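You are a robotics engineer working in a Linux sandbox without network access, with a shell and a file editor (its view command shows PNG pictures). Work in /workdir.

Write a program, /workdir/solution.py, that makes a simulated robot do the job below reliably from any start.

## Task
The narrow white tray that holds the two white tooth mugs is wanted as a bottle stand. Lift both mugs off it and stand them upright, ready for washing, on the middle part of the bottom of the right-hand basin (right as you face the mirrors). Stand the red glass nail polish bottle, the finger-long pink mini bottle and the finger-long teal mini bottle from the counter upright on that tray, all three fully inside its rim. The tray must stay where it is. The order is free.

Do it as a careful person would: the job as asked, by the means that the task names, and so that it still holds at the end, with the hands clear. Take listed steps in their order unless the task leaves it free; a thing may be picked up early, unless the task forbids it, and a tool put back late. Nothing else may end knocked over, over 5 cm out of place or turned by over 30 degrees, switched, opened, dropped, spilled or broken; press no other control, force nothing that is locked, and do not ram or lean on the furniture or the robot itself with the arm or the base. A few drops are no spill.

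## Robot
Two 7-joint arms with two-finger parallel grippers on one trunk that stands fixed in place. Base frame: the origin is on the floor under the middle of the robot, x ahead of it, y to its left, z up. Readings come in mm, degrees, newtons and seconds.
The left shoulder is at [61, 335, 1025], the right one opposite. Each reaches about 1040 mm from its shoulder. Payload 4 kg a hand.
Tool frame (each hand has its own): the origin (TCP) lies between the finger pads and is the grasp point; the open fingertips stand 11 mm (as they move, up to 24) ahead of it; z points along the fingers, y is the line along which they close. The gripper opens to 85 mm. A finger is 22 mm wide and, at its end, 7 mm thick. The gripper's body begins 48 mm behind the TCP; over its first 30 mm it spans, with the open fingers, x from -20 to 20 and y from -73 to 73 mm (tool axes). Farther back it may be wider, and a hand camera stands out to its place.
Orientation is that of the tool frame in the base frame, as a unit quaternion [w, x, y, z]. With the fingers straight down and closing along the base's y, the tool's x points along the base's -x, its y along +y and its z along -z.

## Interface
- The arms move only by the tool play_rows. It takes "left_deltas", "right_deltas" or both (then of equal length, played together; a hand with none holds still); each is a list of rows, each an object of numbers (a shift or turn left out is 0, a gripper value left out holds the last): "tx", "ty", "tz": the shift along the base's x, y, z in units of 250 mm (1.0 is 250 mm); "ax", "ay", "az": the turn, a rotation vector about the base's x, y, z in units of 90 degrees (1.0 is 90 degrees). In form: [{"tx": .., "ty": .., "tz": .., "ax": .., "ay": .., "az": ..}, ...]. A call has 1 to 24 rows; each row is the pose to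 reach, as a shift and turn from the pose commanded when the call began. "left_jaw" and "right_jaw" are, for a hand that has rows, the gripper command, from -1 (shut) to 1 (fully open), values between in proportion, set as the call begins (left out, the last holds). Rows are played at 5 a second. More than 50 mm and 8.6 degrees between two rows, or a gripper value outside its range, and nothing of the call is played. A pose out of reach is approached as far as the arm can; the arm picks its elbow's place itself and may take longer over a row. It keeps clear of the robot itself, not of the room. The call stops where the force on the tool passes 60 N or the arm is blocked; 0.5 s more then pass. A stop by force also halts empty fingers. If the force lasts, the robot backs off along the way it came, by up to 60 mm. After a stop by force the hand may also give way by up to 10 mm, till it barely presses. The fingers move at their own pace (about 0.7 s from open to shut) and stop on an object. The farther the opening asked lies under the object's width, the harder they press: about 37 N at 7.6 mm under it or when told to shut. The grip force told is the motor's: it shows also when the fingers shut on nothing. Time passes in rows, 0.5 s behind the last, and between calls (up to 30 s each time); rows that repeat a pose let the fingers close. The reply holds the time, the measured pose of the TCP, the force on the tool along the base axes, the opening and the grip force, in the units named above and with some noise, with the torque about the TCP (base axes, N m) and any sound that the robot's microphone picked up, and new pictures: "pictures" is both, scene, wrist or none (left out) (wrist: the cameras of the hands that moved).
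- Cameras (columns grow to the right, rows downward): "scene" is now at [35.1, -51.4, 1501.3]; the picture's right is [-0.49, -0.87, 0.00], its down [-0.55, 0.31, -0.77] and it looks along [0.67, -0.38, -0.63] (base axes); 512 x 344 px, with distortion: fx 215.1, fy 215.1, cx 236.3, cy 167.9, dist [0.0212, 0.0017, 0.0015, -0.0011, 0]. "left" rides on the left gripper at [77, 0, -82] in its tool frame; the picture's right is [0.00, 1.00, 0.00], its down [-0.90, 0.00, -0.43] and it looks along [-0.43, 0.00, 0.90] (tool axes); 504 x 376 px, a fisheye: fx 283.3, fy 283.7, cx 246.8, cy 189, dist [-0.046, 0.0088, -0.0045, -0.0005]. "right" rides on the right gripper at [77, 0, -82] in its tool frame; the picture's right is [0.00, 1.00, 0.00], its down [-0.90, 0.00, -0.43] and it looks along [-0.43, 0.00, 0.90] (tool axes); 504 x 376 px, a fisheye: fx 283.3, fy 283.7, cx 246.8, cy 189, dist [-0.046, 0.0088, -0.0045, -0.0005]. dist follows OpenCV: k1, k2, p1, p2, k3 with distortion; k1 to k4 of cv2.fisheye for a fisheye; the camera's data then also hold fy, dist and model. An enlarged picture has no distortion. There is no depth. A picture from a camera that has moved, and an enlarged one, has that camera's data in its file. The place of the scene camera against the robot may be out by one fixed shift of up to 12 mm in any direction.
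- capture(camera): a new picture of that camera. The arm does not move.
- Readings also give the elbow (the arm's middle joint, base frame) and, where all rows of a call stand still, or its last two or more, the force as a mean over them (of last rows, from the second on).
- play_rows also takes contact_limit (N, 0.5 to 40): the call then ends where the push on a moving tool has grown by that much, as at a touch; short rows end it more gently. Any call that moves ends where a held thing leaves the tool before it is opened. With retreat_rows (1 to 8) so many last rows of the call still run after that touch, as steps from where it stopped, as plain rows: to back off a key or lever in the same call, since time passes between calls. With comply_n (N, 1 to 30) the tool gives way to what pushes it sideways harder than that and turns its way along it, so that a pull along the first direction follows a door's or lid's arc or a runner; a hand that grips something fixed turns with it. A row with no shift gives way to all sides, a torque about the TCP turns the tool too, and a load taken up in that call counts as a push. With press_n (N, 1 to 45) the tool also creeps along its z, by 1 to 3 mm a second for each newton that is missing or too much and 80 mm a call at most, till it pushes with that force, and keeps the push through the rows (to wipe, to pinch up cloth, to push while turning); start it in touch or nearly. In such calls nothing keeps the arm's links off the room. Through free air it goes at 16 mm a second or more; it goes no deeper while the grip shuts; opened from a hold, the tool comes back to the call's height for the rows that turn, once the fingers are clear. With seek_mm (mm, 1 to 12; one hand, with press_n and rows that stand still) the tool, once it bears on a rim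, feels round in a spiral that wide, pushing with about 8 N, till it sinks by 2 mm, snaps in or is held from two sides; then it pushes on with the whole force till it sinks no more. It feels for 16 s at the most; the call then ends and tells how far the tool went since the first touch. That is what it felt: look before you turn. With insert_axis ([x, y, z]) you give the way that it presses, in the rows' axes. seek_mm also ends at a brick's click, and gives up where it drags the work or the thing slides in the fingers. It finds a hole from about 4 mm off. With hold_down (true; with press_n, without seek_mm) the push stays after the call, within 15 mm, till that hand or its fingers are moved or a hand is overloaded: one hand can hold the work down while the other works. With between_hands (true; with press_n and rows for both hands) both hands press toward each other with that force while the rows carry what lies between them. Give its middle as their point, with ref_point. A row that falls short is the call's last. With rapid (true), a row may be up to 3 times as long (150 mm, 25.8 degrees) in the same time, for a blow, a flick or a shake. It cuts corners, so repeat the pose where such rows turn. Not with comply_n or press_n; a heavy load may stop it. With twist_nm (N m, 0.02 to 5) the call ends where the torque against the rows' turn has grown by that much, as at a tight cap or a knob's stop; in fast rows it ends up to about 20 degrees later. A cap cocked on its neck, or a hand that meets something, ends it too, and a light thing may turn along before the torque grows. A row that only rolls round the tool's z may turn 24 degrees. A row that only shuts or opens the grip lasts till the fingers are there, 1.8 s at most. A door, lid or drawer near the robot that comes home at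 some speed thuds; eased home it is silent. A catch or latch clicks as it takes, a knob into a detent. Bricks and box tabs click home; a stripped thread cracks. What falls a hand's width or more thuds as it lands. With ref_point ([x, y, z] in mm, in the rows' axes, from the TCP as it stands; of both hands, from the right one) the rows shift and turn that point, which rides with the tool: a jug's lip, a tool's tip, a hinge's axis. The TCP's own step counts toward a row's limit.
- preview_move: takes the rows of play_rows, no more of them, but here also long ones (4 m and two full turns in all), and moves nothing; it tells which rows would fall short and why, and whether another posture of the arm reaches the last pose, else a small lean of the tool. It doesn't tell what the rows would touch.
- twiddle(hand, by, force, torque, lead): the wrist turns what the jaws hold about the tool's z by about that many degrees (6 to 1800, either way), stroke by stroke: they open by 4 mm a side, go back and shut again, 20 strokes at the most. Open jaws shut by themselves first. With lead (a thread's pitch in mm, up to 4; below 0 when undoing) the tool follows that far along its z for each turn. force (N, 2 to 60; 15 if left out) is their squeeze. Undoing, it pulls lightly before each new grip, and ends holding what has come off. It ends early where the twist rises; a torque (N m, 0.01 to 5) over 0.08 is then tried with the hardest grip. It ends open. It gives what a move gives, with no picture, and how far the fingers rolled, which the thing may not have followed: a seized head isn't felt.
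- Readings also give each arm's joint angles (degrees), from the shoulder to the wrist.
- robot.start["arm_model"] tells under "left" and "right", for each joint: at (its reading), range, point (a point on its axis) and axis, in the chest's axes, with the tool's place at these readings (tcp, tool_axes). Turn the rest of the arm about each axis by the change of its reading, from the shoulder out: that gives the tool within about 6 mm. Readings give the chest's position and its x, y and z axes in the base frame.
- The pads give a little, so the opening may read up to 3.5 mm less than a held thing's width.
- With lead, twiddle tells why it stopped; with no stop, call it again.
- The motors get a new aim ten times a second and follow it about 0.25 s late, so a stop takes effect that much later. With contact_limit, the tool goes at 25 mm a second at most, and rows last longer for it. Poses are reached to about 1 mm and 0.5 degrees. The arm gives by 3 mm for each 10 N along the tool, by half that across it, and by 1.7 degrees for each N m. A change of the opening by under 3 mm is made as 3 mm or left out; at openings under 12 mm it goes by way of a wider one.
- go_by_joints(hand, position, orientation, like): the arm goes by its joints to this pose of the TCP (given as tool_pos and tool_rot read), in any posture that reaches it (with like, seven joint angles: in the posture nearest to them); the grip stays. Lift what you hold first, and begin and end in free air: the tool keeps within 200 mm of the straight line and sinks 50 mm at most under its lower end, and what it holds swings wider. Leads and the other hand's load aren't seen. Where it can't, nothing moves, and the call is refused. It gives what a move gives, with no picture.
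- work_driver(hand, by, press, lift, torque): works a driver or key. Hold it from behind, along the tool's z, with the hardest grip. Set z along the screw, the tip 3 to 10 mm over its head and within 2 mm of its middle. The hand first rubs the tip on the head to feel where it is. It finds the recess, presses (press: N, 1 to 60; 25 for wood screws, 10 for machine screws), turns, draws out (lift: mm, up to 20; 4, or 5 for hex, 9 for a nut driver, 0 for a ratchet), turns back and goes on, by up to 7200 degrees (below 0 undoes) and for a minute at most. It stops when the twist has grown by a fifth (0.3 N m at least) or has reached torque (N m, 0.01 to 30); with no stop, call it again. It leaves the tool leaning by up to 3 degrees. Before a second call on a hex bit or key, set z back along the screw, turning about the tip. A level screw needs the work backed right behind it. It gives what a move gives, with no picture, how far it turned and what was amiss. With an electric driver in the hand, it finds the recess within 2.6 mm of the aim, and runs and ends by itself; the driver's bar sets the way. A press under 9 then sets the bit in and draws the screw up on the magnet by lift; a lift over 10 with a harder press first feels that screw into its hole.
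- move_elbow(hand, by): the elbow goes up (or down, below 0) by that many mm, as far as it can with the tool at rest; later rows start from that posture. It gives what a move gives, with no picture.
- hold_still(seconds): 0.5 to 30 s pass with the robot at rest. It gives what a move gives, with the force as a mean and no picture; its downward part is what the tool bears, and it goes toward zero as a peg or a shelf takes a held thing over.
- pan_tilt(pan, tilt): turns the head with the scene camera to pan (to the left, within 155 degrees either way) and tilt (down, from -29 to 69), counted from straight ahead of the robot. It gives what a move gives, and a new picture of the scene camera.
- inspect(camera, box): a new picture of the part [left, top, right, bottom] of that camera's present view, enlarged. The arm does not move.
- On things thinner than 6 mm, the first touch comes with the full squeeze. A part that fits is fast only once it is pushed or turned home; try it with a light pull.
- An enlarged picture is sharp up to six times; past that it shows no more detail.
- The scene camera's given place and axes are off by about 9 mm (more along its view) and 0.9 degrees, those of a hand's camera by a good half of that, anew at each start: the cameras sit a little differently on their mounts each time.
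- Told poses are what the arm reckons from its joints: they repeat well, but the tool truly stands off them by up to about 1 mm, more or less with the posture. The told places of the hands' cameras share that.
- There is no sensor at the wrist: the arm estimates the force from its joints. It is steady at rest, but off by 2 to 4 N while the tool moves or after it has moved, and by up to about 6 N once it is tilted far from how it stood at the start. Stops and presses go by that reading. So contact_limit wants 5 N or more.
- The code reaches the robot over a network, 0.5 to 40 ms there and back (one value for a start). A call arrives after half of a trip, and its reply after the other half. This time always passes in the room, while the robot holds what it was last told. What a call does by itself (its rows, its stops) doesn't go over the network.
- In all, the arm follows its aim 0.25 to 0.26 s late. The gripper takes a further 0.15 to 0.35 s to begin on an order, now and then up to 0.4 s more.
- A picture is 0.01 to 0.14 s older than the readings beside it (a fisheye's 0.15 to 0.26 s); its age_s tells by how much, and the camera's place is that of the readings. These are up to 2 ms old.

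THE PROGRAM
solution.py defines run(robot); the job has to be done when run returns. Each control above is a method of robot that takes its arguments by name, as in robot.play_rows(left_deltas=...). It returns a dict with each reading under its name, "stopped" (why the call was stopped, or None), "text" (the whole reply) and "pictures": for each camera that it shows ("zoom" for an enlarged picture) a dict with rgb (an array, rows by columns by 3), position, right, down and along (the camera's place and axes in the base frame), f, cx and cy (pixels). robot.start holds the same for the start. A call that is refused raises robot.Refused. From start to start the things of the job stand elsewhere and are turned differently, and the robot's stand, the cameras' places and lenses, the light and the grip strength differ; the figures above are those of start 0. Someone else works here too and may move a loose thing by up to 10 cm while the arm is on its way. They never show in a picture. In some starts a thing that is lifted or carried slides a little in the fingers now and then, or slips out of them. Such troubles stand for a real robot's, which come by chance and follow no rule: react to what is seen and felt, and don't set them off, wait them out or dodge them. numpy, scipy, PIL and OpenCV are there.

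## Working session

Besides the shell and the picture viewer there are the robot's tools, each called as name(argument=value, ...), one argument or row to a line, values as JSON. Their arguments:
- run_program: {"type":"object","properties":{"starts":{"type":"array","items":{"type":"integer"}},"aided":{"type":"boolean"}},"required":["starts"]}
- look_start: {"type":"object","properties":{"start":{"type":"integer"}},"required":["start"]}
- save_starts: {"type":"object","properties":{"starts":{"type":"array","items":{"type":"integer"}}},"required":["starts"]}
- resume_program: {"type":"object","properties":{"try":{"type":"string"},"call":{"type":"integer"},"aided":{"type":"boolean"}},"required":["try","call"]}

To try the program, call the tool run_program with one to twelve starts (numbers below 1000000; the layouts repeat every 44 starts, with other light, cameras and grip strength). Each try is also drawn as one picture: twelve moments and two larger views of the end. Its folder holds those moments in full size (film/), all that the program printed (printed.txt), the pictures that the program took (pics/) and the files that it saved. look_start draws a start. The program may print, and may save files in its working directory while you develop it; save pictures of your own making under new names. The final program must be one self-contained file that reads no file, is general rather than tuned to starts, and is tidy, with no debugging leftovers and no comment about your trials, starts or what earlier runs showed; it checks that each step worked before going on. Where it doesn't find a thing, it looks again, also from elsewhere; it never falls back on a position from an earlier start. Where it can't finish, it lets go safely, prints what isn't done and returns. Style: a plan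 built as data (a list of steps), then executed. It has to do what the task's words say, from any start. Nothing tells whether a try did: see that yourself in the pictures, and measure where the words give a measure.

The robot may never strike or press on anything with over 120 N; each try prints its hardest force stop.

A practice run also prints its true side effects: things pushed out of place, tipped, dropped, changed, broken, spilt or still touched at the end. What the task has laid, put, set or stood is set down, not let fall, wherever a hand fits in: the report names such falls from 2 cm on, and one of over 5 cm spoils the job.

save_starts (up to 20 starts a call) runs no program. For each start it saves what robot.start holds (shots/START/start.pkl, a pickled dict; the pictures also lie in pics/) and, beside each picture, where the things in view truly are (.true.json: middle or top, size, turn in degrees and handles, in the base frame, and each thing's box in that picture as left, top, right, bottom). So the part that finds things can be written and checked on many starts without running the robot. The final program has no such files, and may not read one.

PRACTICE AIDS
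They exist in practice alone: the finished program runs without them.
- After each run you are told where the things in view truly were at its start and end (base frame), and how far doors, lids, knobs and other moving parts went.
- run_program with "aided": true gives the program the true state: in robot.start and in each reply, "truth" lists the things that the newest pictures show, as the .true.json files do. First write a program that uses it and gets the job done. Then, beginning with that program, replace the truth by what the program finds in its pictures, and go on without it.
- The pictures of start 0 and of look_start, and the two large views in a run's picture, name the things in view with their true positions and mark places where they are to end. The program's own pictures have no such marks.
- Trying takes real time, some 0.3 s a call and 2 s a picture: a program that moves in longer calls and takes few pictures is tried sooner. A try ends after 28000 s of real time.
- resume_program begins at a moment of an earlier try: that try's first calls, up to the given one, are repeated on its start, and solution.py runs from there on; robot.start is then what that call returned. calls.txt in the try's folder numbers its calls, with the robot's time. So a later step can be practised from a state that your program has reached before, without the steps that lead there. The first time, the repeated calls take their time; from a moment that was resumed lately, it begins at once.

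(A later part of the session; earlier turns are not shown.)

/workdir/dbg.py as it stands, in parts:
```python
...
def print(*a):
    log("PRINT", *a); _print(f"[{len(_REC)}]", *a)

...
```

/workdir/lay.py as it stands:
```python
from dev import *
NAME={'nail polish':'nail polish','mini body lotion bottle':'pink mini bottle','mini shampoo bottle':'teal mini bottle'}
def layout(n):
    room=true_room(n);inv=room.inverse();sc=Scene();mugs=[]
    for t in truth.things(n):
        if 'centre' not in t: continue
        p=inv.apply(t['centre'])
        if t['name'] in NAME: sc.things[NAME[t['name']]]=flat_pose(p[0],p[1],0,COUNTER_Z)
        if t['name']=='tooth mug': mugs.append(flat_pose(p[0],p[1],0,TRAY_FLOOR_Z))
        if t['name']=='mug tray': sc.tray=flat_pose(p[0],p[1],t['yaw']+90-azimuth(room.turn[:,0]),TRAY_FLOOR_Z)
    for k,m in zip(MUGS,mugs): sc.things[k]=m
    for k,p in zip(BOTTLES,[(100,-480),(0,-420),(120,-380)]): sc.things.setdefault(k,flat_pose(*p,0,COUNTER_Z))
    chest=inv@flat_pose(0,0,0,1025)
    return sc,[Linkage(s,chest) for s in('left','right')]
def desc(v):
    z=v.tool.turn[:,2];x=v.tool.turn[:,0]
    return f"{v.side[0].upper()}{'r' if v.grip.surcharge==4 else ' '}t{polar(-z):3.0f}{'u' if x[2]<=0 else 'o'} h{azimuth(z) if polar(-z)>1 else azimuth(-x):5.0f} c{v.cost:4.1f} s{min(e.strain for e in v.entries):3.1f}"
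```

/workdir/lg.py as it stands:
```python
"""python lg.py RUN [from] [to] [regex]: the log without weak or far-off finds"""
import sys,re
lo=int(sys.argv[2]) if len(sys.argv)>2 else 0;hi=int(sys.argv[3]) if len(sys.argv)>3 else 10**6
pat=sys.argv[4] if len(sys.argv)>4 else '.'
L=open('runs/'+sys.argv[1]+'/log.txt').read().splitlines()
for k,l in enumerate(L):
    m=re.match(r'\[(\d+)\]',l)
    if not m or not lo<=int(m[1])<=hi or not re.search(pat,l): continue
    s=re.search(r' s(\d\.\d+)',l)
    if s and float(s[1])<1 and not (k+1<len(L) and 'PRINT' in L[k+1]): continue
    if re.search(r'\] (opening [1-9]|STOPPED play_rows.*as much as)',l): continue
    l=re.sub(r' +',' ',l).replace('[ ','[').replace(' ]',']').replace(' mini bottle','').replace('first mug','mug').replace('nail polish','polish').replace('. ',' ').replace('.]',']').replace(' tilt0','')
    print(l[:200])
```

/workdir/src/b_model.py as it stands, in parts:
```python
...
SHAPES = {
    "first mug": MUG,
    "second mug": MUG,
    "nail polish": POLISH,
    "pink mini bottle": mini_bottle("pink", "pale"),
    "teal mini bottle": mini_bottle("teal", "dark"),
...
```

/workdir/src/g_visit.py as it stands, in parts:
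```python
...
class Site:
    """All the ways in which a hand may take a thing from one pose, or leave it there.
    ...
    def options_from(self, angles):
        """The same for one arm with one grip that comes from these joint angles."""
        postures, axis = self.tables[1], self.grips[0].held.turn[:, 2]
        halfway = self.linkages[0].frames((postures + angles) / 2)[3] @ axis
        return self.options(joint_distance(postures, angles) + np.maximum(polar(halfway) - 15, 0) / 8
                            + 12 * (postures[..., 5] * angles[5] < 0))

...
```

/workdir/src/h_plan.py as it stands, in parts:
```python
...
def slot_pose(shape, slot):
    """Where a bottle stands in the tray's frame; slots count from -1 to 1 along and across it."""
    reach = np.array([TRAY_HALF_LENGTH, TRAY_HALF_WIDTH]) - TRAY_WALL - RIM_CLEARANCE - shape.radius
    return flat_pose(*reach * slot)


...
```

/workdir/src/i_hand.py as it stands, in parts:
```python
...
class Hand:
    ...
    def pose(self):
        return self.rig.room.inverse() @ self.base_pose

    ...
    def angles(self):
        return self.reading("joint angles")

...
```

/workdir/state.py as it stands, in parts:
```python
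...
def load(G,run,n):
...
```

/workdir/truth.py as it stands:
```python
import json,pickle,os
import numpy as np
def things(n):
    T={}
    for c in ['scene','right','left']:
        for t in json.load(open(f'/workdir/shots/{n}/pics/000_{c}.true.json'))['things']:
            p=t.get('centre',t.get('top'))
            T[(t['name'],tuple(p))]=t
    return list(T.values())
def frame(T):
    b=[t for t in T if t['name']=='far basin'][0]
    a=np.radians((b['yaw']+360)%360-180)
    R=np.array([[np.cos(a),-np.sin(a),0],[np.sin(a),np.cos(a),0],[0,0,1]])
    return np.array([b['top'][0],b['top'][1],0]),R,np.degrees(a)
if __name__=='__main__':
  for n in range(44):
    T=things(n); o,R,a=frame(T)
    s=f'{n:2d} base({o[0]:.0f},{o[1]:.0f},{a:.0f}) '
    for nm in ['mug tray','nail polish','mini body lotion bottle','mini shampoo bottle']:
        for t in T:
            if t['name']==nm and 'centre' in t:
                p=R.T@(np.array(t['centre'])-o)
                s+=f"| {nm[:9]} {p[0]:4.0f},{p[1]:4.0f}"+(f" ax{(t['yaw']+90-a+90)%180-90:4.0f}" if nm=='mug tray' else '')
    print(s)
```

run_program(
  starts=[52,53,56,58,59,60,63,64,65,67,69,70],
  aided=true,
)

```text
start 52: the program ran to its end; ended at 467 s after 265 calls; force stops 0; side effects: none; picture: runs/030_start52/film.png
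truly, at the start (base frame, mm): tooth mug middle [809.0, -31.0, 967.0], turned 156.0 degrees; far basin top [612.0, -165.0, 827.0], turned 180.0 degrees; tooth mug middle [836.0, 30.0, 967.0], turned 156.0 degrees; nail polish middle [699.0, -696.0, 848.0], turned -111.0 degrees; mug tray middle [823.0, 1.0, 931.0], turned 156.0 degrees; mini body lotion bottle middle [750.0, -563.0, 859.0], turned -138.0 degrees; mug tray top [823.0, 1.0, 929.0], turned 156.0 degrees; mini shampoo bottle middle [676.0, -584.0, 859.0], turned 9.0 degrees; near basin pop-up plug middle [650.0, 525.0, 843.0], slid to -9.0 (shut -9.0, open 3.0); near tap lever middle [801.0, 521.0, 1051.0], turned to -0.0 degrees (shut 0.0, open 25.0)
truly, at the end (base frame, mm): tooth mug middle [639.0, -275.0, 864.0], turned 156.0 degrees; far basin top [612.0, -165.0, 827.0], turned 180.0 degrees; tooth mug middle [582.0, -211.0, 864.0], turned 67.0 degrees; nail polish middle [832.0, 0.0, 964.0], turned -76.0 degrees; mug tray middle [824.0, 4.0, 931.0], turned 156.0 degrees; mini body lotion bottle middle [833.0, 45.0, 975.0], turned -135.0 degrees; mug tray top [824.0, 4.0, 929.0], turned 156.0 degrees; mini shampoo bottle middle [793.0, -37.0, 975.0], turned -14.0 degrees
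truly, parts that move: near basin pop-up plug slides from -9 (shut) to 3 (open) mm: -9 at the start, -9 to -9 on the way, -9 at the end; near tap lever turns from 0 (shut) to 25 (open) degrees: -0 at the start, -0 to -0 on the way, -0 at the end; far tap lever turns from 0 (shut) to 25 (open) degrees: -0 at the start, -0 to -0 on the way, -0 at the end; far basin pop-up plug slides from -9 (shut) to 3 (open) mm: -9 at the start, -9 to -9 on the way, -9 at the end; mirror door turns from 0 (shut) to 100 (open) degrees: 0 at the start, 0 to 0 on the way, 0 at the end; hair dryer button slides from 0 (shut) to 2 (open) mm: -0 at the start, -0 to -0 on the way, -0 at the end
[265] Everything is in place.
calls 265 real 532s

start 53: the program ran to its end; ended at 382 s after 219 calls; force stops 0; side effects: none; picture: runs/030_start53/film.png
truly, at the start (base frame, mm): tooth mug middle [780.0, -10.0, 967.0], turned 75.0 degrees; far basin top [612.0, -165.0, 827.0], turned 180.0 degrees; tooth mug middle [845.0, -27.0, 967.0], turned 75.0 degrees; nail polish middle [611.0, -648.0, 848.0], turned 49.0 degrees; mug tray middle [814.0, -19.0, 931.0], turned 75.0 degrees; mini body lotion bottle middle [659.0, -514.0, 859.0], turned 15.0 degrees; mini shampoo bottle middle [763.0, -513.0, 859.0], turned 15.0 degrees; near basin pop-up plug middle [650.0, 525.0, 843.0], slid to -9.0 (shut -9.0, open 3.0); far basin pop-up plug middle [650.0, -165.0, 843.0], slid to -9.0 (shut -9.0, open 3.0); near tap lever middle [801.0, 521.0, 1051.0], turned to -0.0 degrees (shut 0.0, open 25.0); far tap lever middle [801.0, -170.0, 1051.0], turned to -0.0 degrees (shut 0.0, open 25.0)
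truly, at the end (base frame, mm): tooth mug middle [643.0, -273.0, 864.0], turned 40.0 degrees; far basin top [612.0, -165.0, 827.0], turned 180.0 degrees; tooth mug middle [587.0, -211.0, 864.0], turned -14.0 degrees; nail polish middle [858.0, -25.0, 964.0], turned 34.0 degrees; mug tray middle [814.0, -19.0, 931.0], turned 75.0 degrees; mini body lotion bottle middle [818.0, -28.0, 975.0], turned -40.0 degrees; mug tray top [814.0, -19.0, 929.0], turned 75.0 degrees; mini shampoo bottle middle [776.0, 1.0, 975.0], turned -50.0 degrees
truly, parts that move: near basin pop-up plug slides from -9 (shut) to 3 (open) mm: -9 at the start, -9 to -9 on the way, -9 at the end; far basin pop-up plug slides from -9 (shut) to 3 (open) mm: -9 at the start, -9 to -9 on the way, -9 at the end; near tap lever turns from 0 (shut) to 25 (open) degrees: -0 at the start, -0 to -0 on the way, -0 at the end; far tap lever turns from 0 (shut) to 25 (open) degrees: -0 at the start, -0 to -0 on the way, -0 at the end; mirror door turns from 0 (shut) to 100 (open) degrees: 0 at the start, 0 to 0 on the way, 0 at the end; hair dryer button slides from 0 (shut) to 2 (open) mm: -0 at the start, -0 to -0 on the way, -0 at the end; hand soap pump slides from 0 (shut) to 13 (open) mm: -0 at the start, -0 to -0 on the way, -0 at the end
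[219] Everything is in place.
calls 219 real 408s

start 56: the program ran to its end; ended at 355 s after 211 calls; force stops 0; side effects: none; picture: runs/030_start56/film.png
truly, at the start (base frame, mm): tooth mug middle [785.0, -48.0, 967.0], turned 57.0 degrees; far basin top [612.0, -165.0, 827.0], turned -180.0 degrees; tooth mug middle [841.0, -85.0, 967.0], turned 57.0 degrees; nail polish middle [698.0, -598.0, 848.0], turned 20.0 degrees; mug tray middle [814.0, -67.0, 931.0], turned 57.0 degrees; mini body lotion bottle middle [752.0, -693.0, 859.0], turned 91.0 degrees; mini shampoo bottle middle [559.0, -533.0, 859.0], turned 114.0 degrees; squeegee middle [853.0, -371.0, 1016.0], turned -172.0 degrees; far basin pop-up plug middle [650.0, -165.0, 843.0], slid to -9.0 (shut -9.0, open 3.0); far tap lever middle [801.0, -170.0, 1051.0], turned to -0.0 degrees (shut 0.0, open 25.0); near basin pop-up plug middle [650.0, 525.0, 843.0], slid to -9.0 (shut -9.0, open 3.0); near tap lever middle [801.0, 521.0, 1051.0], turned to -0.0 degrees (shut 0.0, open 25.0)
truly, at the end (base frame, mm): tooth mug middle [645.0, -272.0, 864.0], turned 36.0 degrees; far basin top [612.0, -165.0, 827.0], turned -180.0 degrees; tooth mug middle [590.0, -209.0, 864.0], turned -11.0 degrees; nail polish middle [855.0, -85.0, 964.0], turned 96.0 degrees; mug tray middle [814.0, -67.0, 931.0], turned 57.0 degrees; mini body lotion bottle middle [809.0, -76.0, 975.0], turned 158.0 degrees; mug tray top [814.0, -67.0, 929.0], turned 57.0 degrees; mini shampoo bottle middle [781.0, -33.0, 975.0], turned 70.0 degrees
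truly, parts that move: far basin pop-up plug slides from -9 (shut) to 3 (open) mm: -9 at the start, -9 to -9 on the way, -9 at the end; far tap lever turns from 0 (shut) to 25 (open) degrees: -0 at the start, -0 to -0 on the way, -0 at the end; near basin pop-up plug slides from -9 (shut) to 3 (open) mm: -9 at the start, -9 to -9 on the way, -9 at the end; near tap lever turns from 0 (shut) to 25 (open) degrees: -0 at the start, -0 to -0 on the way, -0 at the end; mirror door turns from 0 (shut) to 100 (open) degrees: 0 at the start, 0 to 0 on the way, 0 at the end; hair dryer button slides from 0 (shut) to 2 (open) mm: -0 at the start, -0 to -0 on the way, -0 at the end
[211] Everything is in place.
calls 211 real 384s

start 58: the program ran to its end; ended at 372 s after 209 calls; force stops 0; side effects: none; picture: runs/030_start58/film.png
truly, at the start (base frame, mm): tooth mug middle [841.0, -4.0, 967.0], turned -10.0 degrees; far basin top [612.0, -165.0, 827.0], turned 180.0 degrees; tooth mug middle [829.0, -70.0, 967.0], turned -10.0 degrees; nail polish middle [620.0, -484.0, 848.0], turned 175.0 degrees; mug tray middle [835.0, -38.0, 931.0], turned -10.0 degrees; mini body lotion bottle middle [761.0, -691.0, 859.0], turned -49.0 degrees; mug tray top [835.0, -38.0, 929.0], turned -10.0 degrees; mini shampoo bottle middle [618.0, -642.0, 859.0], turned -149.0 degrees; near basin pop-up plug middle [650.0, 525.0, 843.0], slid to -9.0 (shut -9.0, open 3.0); near tap lever middle [801.0, 521.0, 1051.0], turned to -0.0 degrees (shut 0.0, open 25.0)
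truly, at the end (base frame, mm): tooth mug middle [583.0, -210.0, 864.0], turned 97.0 degrees; far basin top [612.0, -165.0, 827.0], turned 180.0 degrees; tooth mug middle [640.0, -274.0, 864.0], turned -61.0 degrees; nail polish middle [851.0, 1.0, 964.0], turned 134.0 degrees; mug tray middle [835.0, -38.0, 931.0], turned -10.0 degrees; mini body lotion bottle middle [839.0, -85.0, 975.0], turned 1.0 degrees; mug tray top [835.0, -38.0, 929.0], turned -10.0 degrees; mini shampoo bottle middle [829.0, -36.0, 975.0], turned -40.0 degrees
truly, parts that move: near basin pop-up plug slides from -9 (shut) to 3 (open) mm: -9 at the start, -9 to -9 on the way, -9 at the end; near tap lever turns from 0 (shut) to 25 (open) degrees: -0 at the start, -0 to -0 on the way, -0 at the end; far tap lever turns from 0 (shut) to 25 (open) degrees: -0 at the start, -0 to -0 on the way, -0 at the end; far basin pop-up plug slides from -9 (shut) to 3 (open) mm: -9 at the start, -9 to -9 on the way, -9 at the end; mirror door turns from 0 (shut) to 100 (open) degrees: 0 at the start, 0 to 0 on the way, 0 at the end; hair dryer button slides from 0 (shut) to 2 (open) mm: -0 at the start, -0 to -0 on the way, -0 at the end
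[209] Everything is in place.
calls 209 real 422s

start 59: the program ran to its end; ended at 451 s after 275 calls; force stops 0; side effects: none; picture: runs/030_start59/film.png
truly, at the start (base frame, mm): tooth mug middle [827.0, -26.0, 967.0], turned -28.0 degrees; far basin top [612.0, -165.0, 827.0], turned 180.0 degrees; tooth mug middle [796.0, -86.0, 967.0], turned -28.0 degrees; nail polish middle [624.0, -641.0, 848.0], turned -101.0 degrees; mug tray middle [811.0, -57.0, 931.0], turned -28.0 degrees; mini body lotion bottle middle [564.0, -565.0, 859.0], turned -35.0 degrees; mug tray top [811.0, -57.0, 929.0], turned -28.0 degrees; mini shampoo bottle middle [631.0, -581.0, 859.0], turned 3.0 degrees; near basin pop-up plug middle [650.0, 525.0, 843.0], slid to -9.0 (shut -9.0, open 3.0); far basin pop-up plug middle [650.0, -165.0, 843.0], slid to -9.0 (shut -9.0, open 3.0); near tap lever middle [801.0, 521.0, 1051.0], turned to -0.0 degrees (shut 0.0, open 25.0); far tap lever middle [801.0, -170.0, 1051.0], turned to -0.0 degrees (shut 0.0, open 25.0)
truly, at the end (base frame, mm): tooth mug middle [588.0, -208.0, 864.0], turned -120.0 degrees; far basin top [612.0, -165.0, 827.0], turned 180.0 degrees; tooth mug middle [644.0, -271.0, 864.0], turned -65.0 degrees; nail polish middle [785.0, -92.0, 964.0], turned -140.0 degrees; mug tray middle [811.0, -57.0, 931.0], turned -28.0 degrees; mini body lotion bottle middle [840.0, -22.0, 975.0], turned 7.0 degrees; mug tray top [811.0, -57.0, 929.0], turned -28.0 degrees; mini shampoo bottle middle [802.0, -53.0, 975.0], turned 135.0 degrees
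truly, parts that move: near basin pop-up plug slides from -9 (shut) to 3 (open) mm: -9 at the start, -9 to -9 on the way, -9 at the end; far basin pop-up plug slides from -9 (shut) to 3 (open) mm: -9 at the start, -9 to -9 on the way, -9 at the end; near tap lever turns from 0 (shut) to 25 (open) degrees: -0 at the start, -0 to -0 on the way, -0 at the end; far tap lever turns from 0 (shut) to 25 (open) degrees: -0 at the start, -0 to -0 on the way, -0 at the end; mirror door turns from 0 (shut) to 100 (open) degrees: 0 at the start, 0 to 0 on the way, 0 at the end; hair dryer button slides from 0 (shut) to 2 (open) mm: -0 at the start, -0 to -0 on the way, -0 at the end; hand soap pump slides from 0 (shut) to 13 (open) mm: -0 at the start, -0 to -0 on the way, -0 at the end
[195] the right hand fell short: it was held back by 8 mm
[275] Everything is in place.
calls 275 real 493s

start 60: the program ran to its end; ended at 455 s after 246 calls; force stops 0; side effects: none; picture: runs/030_start60/film.png
truly, at the start (base frame, mm): tooth mug middle [808.0, 190.0, 967.0], turned 163.0 degrees; far basin top [612.0, 35.0, 827.0], turned 180.0 degrees; tooth mug middle [828.0, 254.0, 967.0], turned 163.0 degrees; nail polish middle [657.0, -455.0, 848.0], turned -28.0 degrees; mug tray middle [818.0, 224.0, 931.0], turned 163.0 degrees; mini body lotion bottle middle [711.0, -309.0, 859.0], turned 8.0 degrees; mug tray top [818.0, 224.0, 929.0], turned 163.0 degrees; mini shampoo bottle middle [592.0, -277.0, 859.0], turned 17.0 degrees; far basin pop-up plug middle [650.0, 35.0, 843.0], slid to -9.0 (shut -9.0, open 3.0); cleaning rag middle [602.0, 380.0, 825.0], its own corners [[690.0, 401.0, 816.0], [532.0, 398.0, 816.0], [534.0, 347.0, 816.0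], [684.0, 361.0, 816.0]], 53% lying open; far tap lever middle [801.0, 30.0, 1051.0], turned to -0.0 degrees (shut 0.0, open 25.0)
truly, at the end (base frame, mm): tooth mug middle [641.0, -77.0, 864.0], turned 152.0 degrees; far basin top [612.0, 35.0, 827.0], turned 180.0 degrees; tooth mug middle [585.0, -14.0, 864.0], turned 53.0 degrees; nail polish middle [810.0, 226.0, 964.0], turned 6.0 degrees; mug tray middle [818.0, 224.0, 931.0], turned 163.0 degrees; mini body lotion bottle middle [839.0, 266.0, 975.0], turned 102.0 degrees; mug tray top [818.0, 224.0, 929.0], turned 163.0 degrees; mini shampoo bottle middle [812.0, 178.0, 975.0], turned -39.0 degrees
truly, parts that move: far basin pop-up plug slides from -9 (shut) to 3 (open) mm: -9 at the start, -9 to -9 on the way, -9 at the end; far tap lever turns from 0 (shut) to 25 (open) degrees: -0 at the start, -0 to -0 on the way, -0 at the end; hair dryer button slides from 0 (shut) to 2 (open) mm: -0 at the start, -0 to -0 on the way, -0 at the end; mirror door turns from 0 (shut) to 100 (open) degrees: 0 at the start, 0 to 0 on the way, 0 at the end
[246] Everything is in place.
calls 246 real 518s

start 63: the program ran to its end; ended at 377 s after 212 calls; force stops 0; side effects: none; picture: runs/030_start63/film.png
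truly, at the start (base frame, mm): tooth mug middle [803.0, 192.0, 967.0], turned 1.0 degrees; far basin top [612.0, 35.0, 827.0], turned 180.0 degrees; tooth mug middle [805.0, 125.0, 967.0], turned 1.0 degrees; nail polish middle [729.0, -457.0, 848.0], turned 82.0 degrees; mug tray middle [804.0, 157.0, 931.0], turned 1.0 degrees; mini body lotion bottle middle [610.0, -301.0, 859.0], turned -30.0 degrees; mug tray top [804.0, 157.0, 929.0], turned 1.0 degrees; mini shampoo bottle middle [668.0, -332.0, 859.0], turned 171.0 degrees; far basin pop-up plug middle [650.0, 35.0, 843.0], slid to -9.0 (shut -9.0, open 3.0); far tap lever middle [801.0, 30.0, 1051.0], turned to -0.0 degrees (shut 0.0, open 25.0); cleaning rag middle [602.0, 380.0, 825.0], its own corners [[690.0, 401.0, 816.0], [532.0, 398.0, 816.0], [534.0, 347.0, 816.0], [684.0, 361.0, 816.0]], 53% lying open
truly, at the end (base frame, mm): tooth mug middle [582.0, -13.0, 864.0], turned -101.0 degrees; far basin top [612.0, 35.0, 827.0], turned 180.0 degrees; tooth mug middle [639.0, -76.0, 864.0], turned -50.0 degrees; nail polish middle [807.0, 200.0, 964.0], turned -164.0 degrees; mug tray middle [804.0, 157.0, 931.0], turned 1.0 degrees; mini body lotion bottle middle [816.0, 112.0, 975.0], turned -86.0 degrees; mug tray top [804.0, 157.0, 929.0], turned 1.0 degrees; mini shampoo bottle middle [793.0, 157.0, 975.0], turned 134.0 degrees
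truly, parts that move: far basin pop-up plug slides from -9 (shut) to 3 (open) mm: -9 at the start, -9 to -9 on the way, -9 at the end; far tap lever turns from 0 (shut) to 25 (open) degrees: -0 at the start, -0 to -0 on the way, -0 at the end; hair dryer button slides from 0 (shut) to 2 (open) mm: -0 at the start, -0 to -0 on the way, -0 at the end; mirror door turns from 0 (shut) to 100 (open) degrees: 0 at the start, 0 to 0 on the way, 0 at the end
[212] Everything is in place.
calls 212 real 404s

start 64: the program ran to its end; ended at 390 s after 214 calls; force stops 0; side effects: none; picture: runs/030_start64/film.png
truly, at the start (base frame, mm): tooth mug middle [848.0, 221.0, 967.0], turned -117.0 degrees; far basin top [612.0, 35.0, 827.0], turned -180.0 degrees; tooth mug middle [788.0, 251.0, 967.0], turned -117.0 degrees; nail polish middle [769.0, -393.0, 848.0], turned -151.0 degrees; mug tray middle [815.0, 237.0, 931.0], turned -117.0 degrees; mini body lotion bottle middle [682.0, -343.0, 859.0], turned -56.0 degrees; mug tray top [815.0, 237.0, 929.0], turned -117.0 degrees; mini shampoo bottle middle [549.0, -324.0, 859.0], turned -1.0 degrees; far basin pop-up plug middle [650.0, 35.0, 843.0], slid to -9.0 (shut -9.0, open 3.0); far tap lever middle [801.0, 30.0, 1051.0], turned to -0.0 degrees (shut 0.0, open 25.0); squeegee middle [853.0, -171.0, 1016.0], turned -172.0 degrees
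truly, at the end (base frame, mm): tooth mug middle [586.0, -11.0, 864.0], turned 123.0 degrees; far basin top [612.0, 35.0, 827.0], turned -180.0 degrees; tooth mug middle [640.0, -73.0, 864.0], turned -167.0 degrees; nail polish middle [815.0, 230.0, 964.0], turned -167.0 degrees; mug tray middle [815.0, 237.0, 931.0], turned -117.0 degrees; mini body lotion bottle middle [862.0, 224.0, 975.0], turned -23.0 degrees; mug tray top [815.0, 237.0, 929.0], turned -117.0 degrees; mini shampoo bottle middle [780.0, 265.0, 975.0], turned -17.0 degrees
truly, parts that move: far basin pop-up plug slides from -9 (shut) to 3 (open) mm: -9 at the start, -9 to -9 on the way, -9 at the end; far tap lever turns from 0 (shut) to 25 (open) degrees: -0 at the start, -0 to -0 on the way, -0 at the end; hair dryer button slides from 0 (shut) to 2 (open) mm: -0 at the start, -0 to -0 on the way, -0 at the end; mirror door turns from 0 (shut) to 100 (open) degrees: 0 at the start, 0 to 0 on the way, 0 at the end; near tap lever turns from 0 (shut) to 25 (open) degrees: -0 at the start, -0 to -0 on the way, -0 at the end; near basin pop-up plug slides from -9 (shut) to 3 (open) mm: -9 at the start, -9 to -9 on the way, -9 at the end
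[214] Everything is in place.
calls 214 real 501s

start 65: the program ran to its end; ended at 389 s after 214 calls; force stops 0; side effects: none; picture: runs/030_start65/film.png
truly, at the start (base frame, mm): tooth mug middle [786.0, 59.0, 967.0], turned 49.0 degrees; far basin top [612.0, -65.0, 827.0], turned 180.0 degrees; tooth mug middle [837.0, 15.0, 967.0], turned 49.0 degrees; nail polish middle [656.0, -486.0, 848.0], turned -18.0 degrees; mug tray middle [813.0, 36.0, 931.0], turned 49.0 degrees; mini body lotion bottle middle [559.0, -499.0, 859.0], turned 76.0 degrees; mug tray top [813.0, 36.0, 929.0], turned 49.0 degrees; mini shampoo bottle middle [749.0, -378.0, 859.0], turned 102.0 degrees; cleaning rag middle [602.0, 280.0, 825.0], its own corners [[690.0, 301.0, 816.0], [532.0, 298.0, 816.0], [534.0, 247.0, 816.0], [684.0, 261.0, 816.0]], 53% lying open; far basin pop-up plug middle [650.0, -65.0, 843.0], slid to -9.0 (shut -9.0, open 3.0); far tap lever middle [801.0, -70.0, 1051.0], turned to -0.0 degrees (shut 0.0, open 25.0); hand towel middle [860.0, 208.0, 1220.0], its own corners [[890.0, 249.0, 982.0], [838.0, 108.0, 996.0], [897.0, 294.0, 1235.0], [761.0, 243.0, 1240.0]], 8% lying open
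truly, at the end (base frame, mm): tooth mug middle [643.0, -173.0, 864.0], turned 29.0 degrees; far basin top [612.0, -65.0, 827.0], turned 180.0 degrees; tooth mug middle [586.0, -111.0, 864.0], turned -11.0 degrees; nail polish middle [783.0, 62.0, 964.0], turned 121.0 degrees; mug tray middle [813.0, 36.0, 931.0], turned 49.0 degrees; mini body lotion bottle middle [850.0, 4.0, 975.0], turned 85.0 degrees; mug tray top [813.0, 36.0, 929.0], turned 49.0 degrees; mini shampoo bottle middle [816.0, 34.0, 975.0], turned 21.0 degrees; hair dryer button middle [626.0, -734.0, 868.0], slid to -0.0 (shut 0.0, open 2.0)
truly, parts that move: far basin pop-up plug slides from -9 (shut) to 3 (open) mm: -9 at the start, -9 to -9 on the way, -9 at the end; far tap lever turns from 0 (shut) to 25 (open) degrees: -0 at the start, -0 to -0 on the way, -0 at the end; hair dryer button slides from 0 (shut) to 2 (open) mm: -0 at the start, -0 to -0 on the way, -0 at the end; mirror door turns from 0 (shut) to 100 (open) degrees: 0 at the start, 0 to 0 on the way, 0 at the end; vacuum button slides from 0 (shut) to 2 (open) mm: -0 at the start, -0 to -0 on the way, -0 at the end; near tap lever turns from 0 (shut) to 25 (open) degrees: -0 at the start, -0 to -0 on the way, -0 at the end; near basin pop-up plug slides from -9 (shut) to 3 (open) mm: -9 at the start, -9 to -9 on the way, -9 at the end
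[214] Everything is in place.
calls 214 real 385s

start 67: the program ran to its end; ended at 367 s after 211 calls; force stops 0; side effects: none; picture: runs/030_start67/film.png
truly, at the start (base frame, mm): tooth mug middle [833.0, -37.0, 967.0], turned 171.0 degrees; far basin top [612.0, -115.0, 827.0], turned 180.0 degrees; tooth mug middle [843.0, 29.0, 967.0], turned 171.0 degrees; nail polish middle [680.0, -440.0, 848.0], turned -161.0 degrees; mug tray middle [838.0, -2.0, 931.0], turned 171.0 degrees; mini body lotion bottle middle [545.0, -639.0, 859.0], turned -83.0 degrees; mug tray top [838.0, -2.0, 929.0], turned 171.0 degrees; mini shampoo bottle middle [649.0, -553.0, 859.0], turned -21.0 degrees; near basin pop-up plug middle [650.0, 575.0, 843.0], slid to -9.0 (shut -9.0, open 3.0)
truly, at the end (base frame, mm): tooth mug middle [643.0, -225.0, 864.0], turned 131.0 degrees; far basin top [612.0, -115.0, 827.0], turned 180.0 degrees; tooth mug middle [586.0, -161.0, 864.0], turned 69.0 degrees; nail polish middle [851.0, 41.0, 964.0], turned 180.0 degrees; mug tray middle [838.0, -2.0, 931.0], turned 171.0 degrees; mini body lotion bottle middle [839.0, -47.0, 975.0], turned -2.0 degrees; mug tray top [838.0, -2.0, 929.0], turned 171.0 degrees; mini shampoo bottle middle [827.0, 0.0, 975.0], turned 69.0 degrees
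truly, parts that move: near basin pop-up plug slides from -9 (shut) to 3 (open) mm: -9 at the start, -9 to -9 on the way, -9 at the end; far tap lever turns from 0 (shut) to 25 (open) degrees: -0 at the start, -0 to -0 on the way, -0 at the end; far basin pop-up plug slides from -9 (shut) to 3 (open) mm: -9 at the start, -9 to -9 on the way, -9 at the end; mirror door turns from 0 (shut) to 100 (open) degrees: 0 at the start, 0 to 0 on the way, 0 at the end; hair dryer button slides from 0 (shut) to 2 (open) mm: -0 at the start, -0 to -0 on the way, -0 at the end; near tap lever turns from 0 (shut) to 25 (open) degrees: -0 at the start, -0 to -0 on the way, -0 at the end
[211] Everything is in place.
calls 211 real 419s

start 69: the program ran to its end; ended at 390 s after 215 calls; force stops 0; side effects: none; picture: runs/030_start69/film.png
truly, at the start (base frame, mm): tooth mug middle [836.0, 56.0, 967.0], turned -15.0 degrees; far basin top [612.0, -165.0, 827.0], turned 180.0 degrees; tooth mug middle [819.0, -8.0, 967.0], turned -15.0 degrees; nail polish middle [576.0, -680.0, 848.0], turned 127.0 degrees; mug tray middle [827.0, 23.0, 931.0], turned -15.0 degrees; mini body lotion bottle middle [534.0, -560.0, 859.0], turned 23.0 degrees; mug tray top [827.0, 23.0, 929.0], turned -15.0 degrees; mini shampoo bottle middle [639.0, -534.0, 859.0], turned -106.0 degrees; far basin pop-up plug middle [650.0, -165.0, 843.0], slid to -9.0 (shut -9.0, open 3.0); near basin pop-up plug middle [650.0, 525.0, 843.0], slid to -9.0 (shut -9.0, open 3.0)
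truly, at the end (base frame, mm): tooth mug middle [586.0, -211.0, 864.0], turned -112.0 degrees; far basin top [612.0, -165.0, 827.0], turned 180.0 degrees; tooth mug middle [643.0, -275.0, 864.0], turned 5.0 degrees; nail polish middle [822.0, 24.0, 964.0], turned -128.0 degrees; mug tray middle [827.0, 23.0, 931.0], turned -15.0 degrees; mini body lotion bottle middle [850.0, 64.0, 975.0], turned 33.0 degrees; mug tray top [827.0, 23.0, 929.0], turned -15.0 degrees; mini shampoo bottle middle [824.0, -25.0, 975.0], turned -133.0 degrees
truly, parts that move: far basin pop-up plug slides from -9 (shut) to 3 (open) mm: -9 at the start, -9 to -9 on the way, -9 at the end; near basin pop-up plug slides from -9 (shut) to 3 (open) mm: -9 at the start, -9 to -9 on the way, -9 at the end; far tap lever turns from 0 (shut) to 25 (open) degrees: -0 at the start, -0 to -0 on the way, -0 at the end; mirror door turns from 0 (shut) to 100 (open) degrees: 0 at the start, 0 to 0 on the way, 0 at the end; near tap lever turns from 0 (shut) to 25 (open) degrees: -0 at the start, -0 to -0 on the way, -0 at the end; hair dryer button slides from 0 (shut) to 2 (open) mm: -0 at the start, -0 to -0 on the way, -0 at the end
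[215] Everything is in place.
calls 215 real 481s

start 70: the program ran to its end; ended at 599 s after 320 calls; force stops 0; side effects: none; picture: runs/030_start70/film.png
truly, at the start (base frame, mm): tooth mug middle [844.0, 90.0, 967.0], turned -180.0 degrees; far basin top [612.0, -65.0, 827.0], turned -180.0 degrees; tooth mug middle [844.0, 157.0, 967.0], turned 180.0 degrees; nail polish middle [670.0, -408.0, 848.0], turned 17.0 degrees; mug tray middle [844.0, 125.0, 931.0], turned 180.0 degrees; mini body lotion bottle middle [759.0, -572.0, 859.0], turned 149.0 degrees; mug tray top [844.0, 125.0, 929.0], turned 180.0 degrees; mini shampoo bottle middle [561.0, -466.0, 859.0], turned 96.0 degrees; near basin pop-up plug middle [650.0, 625.0, 843.0], slid to -9.0 (shut -9.0, open 3.0); near tap lever middle [801.0, 621.0, 1051.0], turned to -0.0 degrees (shut 0.0, open 25.0); hand soap pump middle [818.0, 789.0, 1081.0], slid to -0.0 (shut 0.0, open 13.0); hand soap dispenser middle [822.0, 797.0, 992.0], turned -30.0 degrees; cleaning rag middle [602.0, 280.0, 825.0], its own corners [[690.0, 302.0, 816.0], [532.0, 298.0, 816.0], [534.0, 247.0, 816.0], [684.0, 261.0, 816.0]], 53% lying open
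truly, at the end (base frame, mm): tooth mug middle [644.0, -173.0, 864.0], turned 109.0 degrees; far basin top [612.0, -65.0, 827.0], turned -180.0 degrees; tooth mug middle [588.0, -110.0, 864.0], turned 122.0 degrees; nail polish middle [855.0, 128.0, 964.0], turned -23.0 degrees; mug tray middle [844.0, 126.0, 931.0], turned 180.0 degrees; mini body lotion bottle middle [836.0, 173.0, 975.0], turned -98.0 degrees; mug tray top [844.0, 126.0, 929.0], turned 180.0 degrees; mini shampoo bottle middle [838.0, 83.0, 975.0], turned 66.0 degrees; hair dryer button middle [626.0, -734.0, 868.0], slid to -0.0 (shut 0.0, open 2.0)
truly, parts that move: near basin pop-up plug slides from -9 (shut) to 3 (open) mm: -9 at the start, -9 to -9 on the way, -9 at the end; near tap lever turns from 0 (shut) to 25 (open) degrees: -0 at the start, -0 to -0 on the way, -0 at the end; hand soap pump slides from 0 (shut) to 13 (open) mm: -0 at the start, -0 to -0 on the way, -0 at the end; far tap lever turns from 0 (shut) to 25 (open) degrees: -0 at the start, -0 to -0 on the way, -0 at the end; far basin pop-up plug slides from -9 (shut) to 3 (open) mm: -9 at the start, -9 to -9 on the way, -9 at the end; mirror door turns from 0 (shut) to 100 (open) degrees: 0 at the start, 0 to 0 on the way, 0 at the end; hair dryer button slides from 0 (shut) to 2 (open) mm: -0 at the start, -0 to -0 on the way, -0 at the end
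[67] the second mug has slipped out of the fingers
[104] the second mug can't be set down there as it is held
[106] the second mug can't be set down there as it is held
[108] the second mug can't be set down there as it is held
[110] the second mug can't be set down there as it is held
[112] the second mug can't be set down there as it is held
[114] the second mug can't be set down there as it is held
[116] the second mug can't be set down there as it is held
[118] the second mug can't be set down there as it is held
[120] the second mug can't be set down there as it is held
[320] Everything is in place.
calls 320 real 682s
```

```bash
cd /workdir && python summ.py 030; python lg.py 030_start70 50 150 | cut -c1-230; echo; python lg.py 030_start59 170 215 | cut -c1-230
```

```text
030_start52 margins [9, 13, 6] mugs [[27, -110], [-30, -46]] [] slides []
030_start53 margins [9, 13, 12] mugs [[31, -108], [-25, -46]] [] slides [('147', '-5.1 -0.3  9.1'), ('150', '-4.9  0.3  9.1'), ('155', '-5.6  0.2  8.5')]
030_start56 margins [9, 11, 10] mugs [[33, -107], [-22, -44]] [] slides []
030_start58 margins [9, 9, 15] mugs [[-29, -45], [28, -109]] [] slides []
030_start59 margins [10, 12, 11] mugs [[-24, -43], [32, -106]] [] slides []
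030_start60 margins [9, 11, 11] mugs [[29, -112], [-27, -49]] [] slides []
030_start63 margins [11, 10, 10] mugs [[-30, -48], [27, -111]] [] slides []
030_start64 margins [11, 9, 12] mugs [[-26, -46], [28, -108]] [] slides []
030_start65 margins [14, 8, 21] mugs [[31, -108], [-26, -46]] [] slides []
030_start67 margins [9, 13, 10] mugs [[31, -110], [-26, -46]] [] slides []
030_start69 margins [12, 9, 10] mugs [[-26, -46], [31, -110]] [] slides []
030_start70 margins [6, 10, 14] mugs [[32, -108], [-24, -45]] [] slides [('104', '14.4 -0.1  5.8'), ('106', '14.4 -0.1  5.8'), ('108', '14.4 -0.1  5.8')]
[52] stand mug [30.3 -107.7 827] e0.65 c0.93 s1.80 ERR [0.4 0.7 0.5]
[54] TAKE second mug left sur4 t36o h37 c13.9 at[215.2 240.3 999.8] empty[-31, -23, 53, -121, -23, 73] loaded[0, 0, 22, -91, -68, 74]
[57] in sight 0.07 score 0.65 blended ERR [-15.7 -1.6 -0.5]
[60] in sight 0.00 score 0.28 blended ERR [-0.1 4.7 -0.5]
[62] opening 0.00 -> 10.30 F [-0.9 -1.1 0.8] [215.5 239.6 1000.2]
[64] imprint 273 TRUE shift [-0.5 0.9 -0.9] tilt 1
[66] STOPPED play_rows stopped in row 5 (left hand): the held thing left the tool; the commanded pose is now the measured one
[67] PRINT the second mug has slipped out of the fingers
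[73] stand mug [27.3 -106.5 827] e0.72 c0.93 s2.01 ERR [-2.6 1.9 0.5]
[81] stand polish [54.5 -343 813] e0.71 c0.89 s1.87 ERR [-0.8 0.4 0]
[81] stand pink [144.7 -506.2 813] e0.70 c0.98 s1.91 ERR [0.8 1.4 0]
[81] stand teal [-53.9 -400.7 813] e0.67 c0.60 s1.57 ERR [-0.1 0.5 0]
[88] stand mug [228.6 235.4 929] e0.58 c0.83 s1.62 ERR [1.9 2.3 -0.5]
[88] lie mug [252.2 195.4 957.3] e0.45 c0.83 s1.08 ERR [6.6 -5.4 -9.7]
[88] SURVEY 33s {'first ': [29.0, -107.0, 827.0, 0], 'nail p': [55.0, -343.0, 813.0, 0], 'pink m': [145.0, -506.0, 813.0, 0], 'teal m': [-54.0, -401.0, 813.0, 0], 'second': [229.0, 235.0, 929.0, 0]}
[88] PLAN 16s [('second', -26.0, -45.0), ('nail p', 0.0, 7.0), ('pink m', -46.0, -10.0), ('teal m', 46.0, -10.0)]
[90] TAKE second mug left sur2 t46u h-30 c10.9 at[221.1 239.7 967.3] empty[-54, 31, 20, -107, 62, 40] loaded[0, 0, 22, -103, 59, 60]
[93] stand mug [226.6 233.1 929] e0.62 c0.93 s1.73 ERR [-0.2 -0 -0.5]
[96] stand mug [226.1 233.9 929] e0.69 c0.93 s1.91 ERR [-0.6 0.8 -0.5]
[98] opening 0.00 -> 54.70 F [-1.2 -1.7 2.1] [220.2 237.9 967.8]
[100] imprint 289 TRUE shift [-0.3 -0.8 -0.4] tilt 0
[104] held second mug n289 shift [4.2 0 -0] swivel 8.8 q0 0 w55.7 TRUE shift [14.4 -0.1 5.8] tilt 18 (est 8.6)
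[104] PRINT the second mug can't be set down there as it is held
[106] held second mug n289 shift [4.2 0 -0] swivel 8.8 q0 0 w55.7 TRUE shift [14.4 -0.1 5.8] tilt 18 (est 8.6)
[106] PRINT the second mug can't be set down there as it is held
[108] held second mug n289 shift [4.2 0 -0] swivel 8.8 q0 0 w55.7 TRUE shift [14.4 -0.1 5.8] tilt 18 (est 8.6)
[108] PRINT the second mug can't be set down there as it is held
[110] held second mug n289 shift [4.2 0 -0] swivel 8.8 q0 0 w55.7 TRUE shift [14.4 -0.1 5.8] tilt 18 (est 8.6)
[110] PRINT the second mug can't be set down there as it is held
[112] held second mug n289 shift [4.2 0 -0] swivel 8.8 q0 0 w55.7 TRUE shift [14.4 -0.1 5.8] tilt 18 (est 8.6)
[112] PRINT the second mug can't be set down there as it is held
[114] held second mug n289 shift [4.2 0 -0] swivel 8.8 q0 0 w55.7 TRUE shift [14.4 -0.1 5.8] tilt 18 (est 8.6)
[114] PRINT the second mug can't be set down there as it is held
[116] held second mug n289 shift [4.2 0 -0] swivel 8.8 q0 0 w55.7 TRUE shift [14.4 -0.1 5.8] tilt 18 (est 8.6)
[116] PRINT the second mug can't be set down there as it is held
[118] held second mug n289 shift [4.2 0 -0] swivel 8.8 q0 0 w55.7 TRUE shift [14.4 -0.1 5.8] tilt 18 (est 8.6)
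[118] PRINT the second mug can't be set down there as it is held
[120] held second mug n289 shift [4.2 0 -0] swivel 8.8 q0 0 w55.7 TRUE shift [14.4 -0.1 5.8] tilt 18 (est 8.6)
[120] PRINT the second mug can't be set down there as it is held
[122] held second mug n289 shift [4.2 0 -0] swivel 8.8 q0 0 w55.7 TRUE shift [14.4 -0.1 5.8] tilt 18 (est 8.6)
[125] held second mug n289 shift [12.7 0 5.8] swivel 9.6 q0 0 w55.7 TRUE shift [15.1 0.2 6.4] tilt 9 (est 0.5)
[128] held second mug n289 shift [15.7 0 5.6] swivel 19.6 q0 0 w55.7 TRUE shift [15.1 0.7 6.2] tilt 8 (est 9.8)
[131] held second mug n289 shift [15.7 0 5.6] swivel 19.6 q0 0 w55.7 TRUE shift [15.4 0.2 6.5] tilt 3 (est 0.4)
[135] held second mug n289 shift [15.7 0 5.6] swivel 19.6 q0 0 w55.7 TRUE shift [14.8 0.8 6.2] tilt 3 (est 0.4)
[135] LEAVE second mug [227.4 233.8 929] left sur2 t66u h-50 c10.4 at[222.8 238.9 981.7] empty[-38, 45, 27, -76, 91, 53] loaded[0, 0, 22, -114, 50, 60]
[138] glide stopped in row 12 (left h [-0.4 0.3 7.7] F [0.3 -0.3 0.3] [-18 55 -25 70 -67 36 -70]
[143] stand mug [227.7 234 929] e0.60 c0.93 s1.66 ERR [-0 0.8 -0.5]

[171] TAKE teal right sur9 t32u h0 c4.9 at[1.9 -420.1 910.6] empty[-34, 0, 55, -69, 0, 110] loaded[0, 0, 60, 0, 0, 130]
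[174] stand teal [18.2 -416.8 813] e0.63 c0.98 s1.81 ERR [3.4 1.5 0]
[177] stand teal [17.8 -417.4 813] e0.63 c0.98 s1.80 ERR [3 1 0]
[179] opening 0.00 -> 23.50 F [-0.2 0.1 -0.2] [3.4 -417.6 910.7]
[181] imprint 376 TRUE shift [2.5 -0.8 -1.6] tilt 0
[185] held teal n376 shift [0 0 0] swivel 0.0 q0 0 w23.5 TRUE shift [3.1 -1.2 -1.5] tilt 0 (est 0.1)
[185] route right 2.2s [[-20.0, -450.0, 1050.0], [-150.0, -300.0, 1050.0], [61.0, 128.0, 1099.0]]
[187] REFUSED go_by_joints it found no way there; nothing moved
[188] REFUSED go_by_joints it found no way there; nothing moved
[190] REFUSED go_by_joints it found no way there; nothing moved
[191] posture off [-52 23 -26 102 82 -0 -71] [-26 21 11 102 90 -14 -86]
[191] posture off [-52 23 -26 102 82 -0 -71] [-26 21 11 102 90 -14 -86]
[192] REFUSED go_by_joints it found no way there; nothing moved
[193] REFUSED go_by_joints it found no way there; nothing moved
[195] glide it was held back by 8 mm [13.8 0.3 9.6] F [-0.1 0.6 -0.5] [19 37 82 109 89 -47 -175]
[195] PRINT the right hand fell short: it was held back by 8 mm
[197] held teal n376 shift [0 0 0] swivel 0.0 q0 0 w23.5 TRUE shift [2.8 1 -2.2] tilt 64 (est 64.1)
[198] REFUSED go_by_joints it found no way there; nothing moved
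[202] held teal n376 shift [0 0 0] swivel 0.0 q0 0 w23.5 TRUE shift [3 -0.3 -1.6] tilt 0 (est 0.4)
[203] stand mug [-26.2 -43.5 827] e0.46 c0.58 s1.28 ERR [-0.1 1.6 0.5]
[203] in sight 0.27 score 1.28 blended ERR [-0.1 1.3 0.5]
[207] held teal n376 shift [0 0 0] swivel 0.0 q0 0 w23.5 TRUE shift [3.4 -0 -1.8] tilt 1 (est 0.5)
[207] LEAVE teal [-10 65 827] right sur9 t32u h80 c5.2 at[-12.5 50.7 924.7] empty[-6, -34, 55, -12, -68, 110] loaded[0, 0, 60, -8, -47, 136]
[210] glide stopped in row 12 (right [-0.1 -0.2 6] F [-1.3 0.5 0.3] [23 39 29 87 123 -65 108]
[215] stand teal [-10.9 65.5 827] e0.63 c0.95 s1.79 ERR [-0.4 3.6 1]
[215] in sight 1.00 score 1.79 blended ERR [-0.2 3.5 1]
```

```bash
cd /workdir && export OMP_NUM_THREADS=1 OPENBLAS_NUM_THREADS=1; cat dev.py | head -20; cat > t59.py <<'EOF'
from lay import *
import state,pickle
start,rec=pickle.load(open('runs/030_start59/rec.pkl','rb'))
for i in range(166,200):
    n,k,r=rec[i]
    if n=='go_by_joints': print(i+1,k['hand'],np.round(k['like']),'->',r if isinstance(r,str) else np.round(r[k['hand']+'_joint angles']))
J=state.load(globals(),'030_start59',185);sc=J.scene;hand=J.hands['right'];print(hand.angles, hand.load.name)
print({k:p.place.round() for k,p in sc.things.items()},sc.tray.place)
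spot=sc.tray@slot_pose(SHAPES[hand.load.name],(0,1))
site=Site([hand.linkage],sc,hand.load.name,spot,[hand.load.grip],False)
for v in itertools.islice(site.options_from(hand.angles),8): print(desc(v),v.entries[0].angles.round(),v.entries[0].pose.place.round())
EOF
python t59.py; python lg.py 030_start59 0 400 'PLAN|TAKE|LEAVE' | cut -c1-150
```

```text
import os,glob,pickle,sys,time,json
import numpy as np
np.set_printoptions(precision=2,suppress=True,linewidth=170)
exec(''.join(open(f).read() for f in sorted(glob.glob('/workdir/src/[a-y]_*.py'))))
import truth
from mont import mont
def tpose(s,h):
    q=s[h+'_tool_rot'];return Pose(np.array(s[h+'_tool_pos']),Rotation.from_quat([*q[1:],q[0]]).as_matrix())
def start(n): return pickle.load(open(f'/workdir/shots/{n}/start.pkl','rb'))
def true_room(n):
    o,R,a=truth.frame(truth.things(n));return Pose(o,R)
def draw(view,pts,col=(0,255,0),im=None,k=1):
    if im is None: im=cv2.resize(view.rgb.astype(np.uint8),None,fx=k,fy=k,interpolation=cv2.INTER_CUBIC)
    for p in view.project(np.reshape(pts,(-1,3))): cv2.circle(im,(int(round((p[0]+.5)*k-.5)),int(round((p[1]+.5)*k-.5))),1,col,-1)
    return im
def runviews(run,err=None,i0=0):
    d=pickle.load(open(run+'/data.pkl','rb'));room=flat_pose(d['o'][0],d['o'][1],d['yaw'])
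    p=d['pics'][i0];h=p['cam']
    if err is None:
        err,q=camera_error(View(p,tpose(p['state'],h).inverse()@View.told_pose(p)),p['state'][h+'_gripper_width']);print('cal',err.place,to_vector(err.turn),q)
170 right [ -1.  16.   0. 113. 103. -37. -73.] -> [ -2.  16.  -0. 112. 104. -37. -74.]
171 right [-38.  18.   0.  98. 150. -41.  57.] -> [-35.  18.   4.  98. 148. -42.  59.]
186 right [  3.  25.  43.  89. 155. -41.  14.] -> [  4.  24.  44.  90. 155. -41.  14.]
187 right [-109.   21.  -96.  113.    9.   40. -155.] -> it found no way there; nothing moved
188 right [-52.  23. -26. 102.  82.  -0. -71.] -> it found no way there; nothing moved
189 right [-24.  23.   9.  96. 118. -21. -28.] -> [-22.  23.  12.  97. 116. -22. -26.]
190 right [-52.  23. -26. 102.  82.  -0. -71.] -> it found no way there; nothing moved
192 right [-109.   21.  -96.  113.    9.   40. -155.] -> it found no way there; nothing moved
193 right [ -67.   21.  -43.  108.   49.   13. -121.] -> it found no way there; nothing moved
198 right [ 21.  31.  34.  75. 130. -82.  99.] -> it found no way there; nothing moved
199 right [ 20.  34.  58.  92. 110. -65. -38.] -> [ 19.  31.  56.  93. 113. -62. -40.]
200 right [ 21.  31.  34.  75. 130. -82.  99.] -> [ 20.  30.  32.  76. 131. -82.  98.]
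[-28.2  24.1   6.4  85.4 152.4 -46.4  48.3] teal mini bottle
{'first mug': array([  31., -109.,  827.]), 'second mug': array([-26., -45., 827.]), 'pink mini bottle': array([231., 141., 929.]), 'nail polish': array([173.,  71., 929.])} [197.6 105.2 929. ]
R t 32u h   12 c 8.9 s0.1 [ 24.  39.  -0.  38.   7.  72. 168.] [ 128.   97. 1163.]
R t 32u h   22 c 8.9 s0.5 [  3.  34. -48.  68.  39.  59. 152.] [  53.  131. 1099.]
R t 32u h    2 c 8.9 s0.2 [ 34.  43.  24.  32.  -7.  77. 161.] [ 127.  108. 1163.]
R t 32u h   -8 c 8.7 s0.1 [ 39.  44.  24.  31.   0.  80. 147.] [ 109.  122. 1155.]
R t 32u h  -18 c 8.8 s1.0 [ 47.  43.  25.  42.   7.  76. 130.] [  71.  149. 1108.]
R t 32u h   32 c 8.3 s0.2 [ 42.  31.  34.  68. 150. -56.  25.] [  54.  128. 1099.]
R t 32u h   22 c 8.6 s0.5 [ 38.  33.  31.  58. 158. -62.  11.] [  86.  105. 1132.]
R t 32u h   12 c 8.9 s0.1 [ 32.  40.  26.  38. 166. -73.  -5.] [ 128.   97. 1163.]
[17] PLAN 51s [('first ', 30.0, -108.0), ('second', -26.0, -45.0), ('pink m', 46.0, -10.0), ('nail p', -43.0, 7.0), ('teal m', 0.0, 0.0)]
[20] TAKE mug left sur4 t36o h-37 c5.1 at[166.3 63.9 999.8] empty[-31, 23, 53, -121, 23, 73] loaded[0, 0, 22, -122, 26, 72]
[43] LEAVE mug [30 -108 827] left sur4 t36o h-67 c2.4 at[6 -112.7 898.2] empty[-15, 35, 53, -30, 70, 105] loaded[0, 0, 60, 0, 0, 130]
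[52] TAKE second mug left sur4 t36o h-27 c3.1 at[201.4 120.7 999.8] empty[-34, 17, 53, -68, 34, 105] loaded[0, 0, 22, -122, -26, 72]
[74] LEAVE second mug [-26 -45 827] left sur4 t36o h-117 c4.7 at[-45 -29.7 897.6] empty[17, 34, 53, 34, 68, 105] loaded[0, 0, 22, 51, 102, 74]
[91] TAKE pink right sur0 t38u h-20 c1.3 at[-51.1 -403.5 868] empty[-38, 14, 51, -75, 27, 102] loaded[0, 0, 60, 0, 0, 130]
[119] LEAVE pink [227.9 140.8 929] right sur0 t38u h22 c2.5 at[227.8 140.8 983.6] empty[-37, -15, 51, -74, -29, 102] loaded[0, 0, 22, -72, -28, 121]
[133] TAKE polish right sur0 t30o h20 c1.4 at[8.4 -480.4 878] empty[-31, -11, 56, -61, -22, 113] loaded[0, 0, 60, 0, 0, 130]
[157] LEAVE polish [171 70.7 929] right sur0 t30o h-18 c1.1 at[171.3 70.7 993.2] empty[-53, 18, 33, -107, 35, 65] loaded[0, 0, 22, -103, 34, 85]
[171] TAKE teal right sur9 t32u h0 c4.9 at[1.9 -420.1 910.6] empty[-34, 0, 55, -69, 0, 110] loaded[0, 0, 60, 0, 0, 130]
[207] LEAVE teal [-10 65 827] right sur9 t32u h80 c5.2 at[-12.5 50.7 924.7] empty[-6, -34, 55, -12, -68, 110] loaded[0, 0, 60, -8, -47, 136]
[226] PLAN 1s [('teal m', 0.0, 10.0)]
[231] TAKE teal left sur9 t44o h-100 c5.0 at[-8 81.6 922.4] empty[8, 44, 47, 16, 89, 94] loaded[0, 0, 60, 11, 62, 125]
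[254] LEAVE teal [189.1 109.9 929] left sur9 t44o h-48 c7.9 at[177.9 122.4 1024.3] empty[-30, 34, 47, -60, 68, 94] loaded[0, 0, 60, -42, 47, 125]
[273] PLAN 0s []
```

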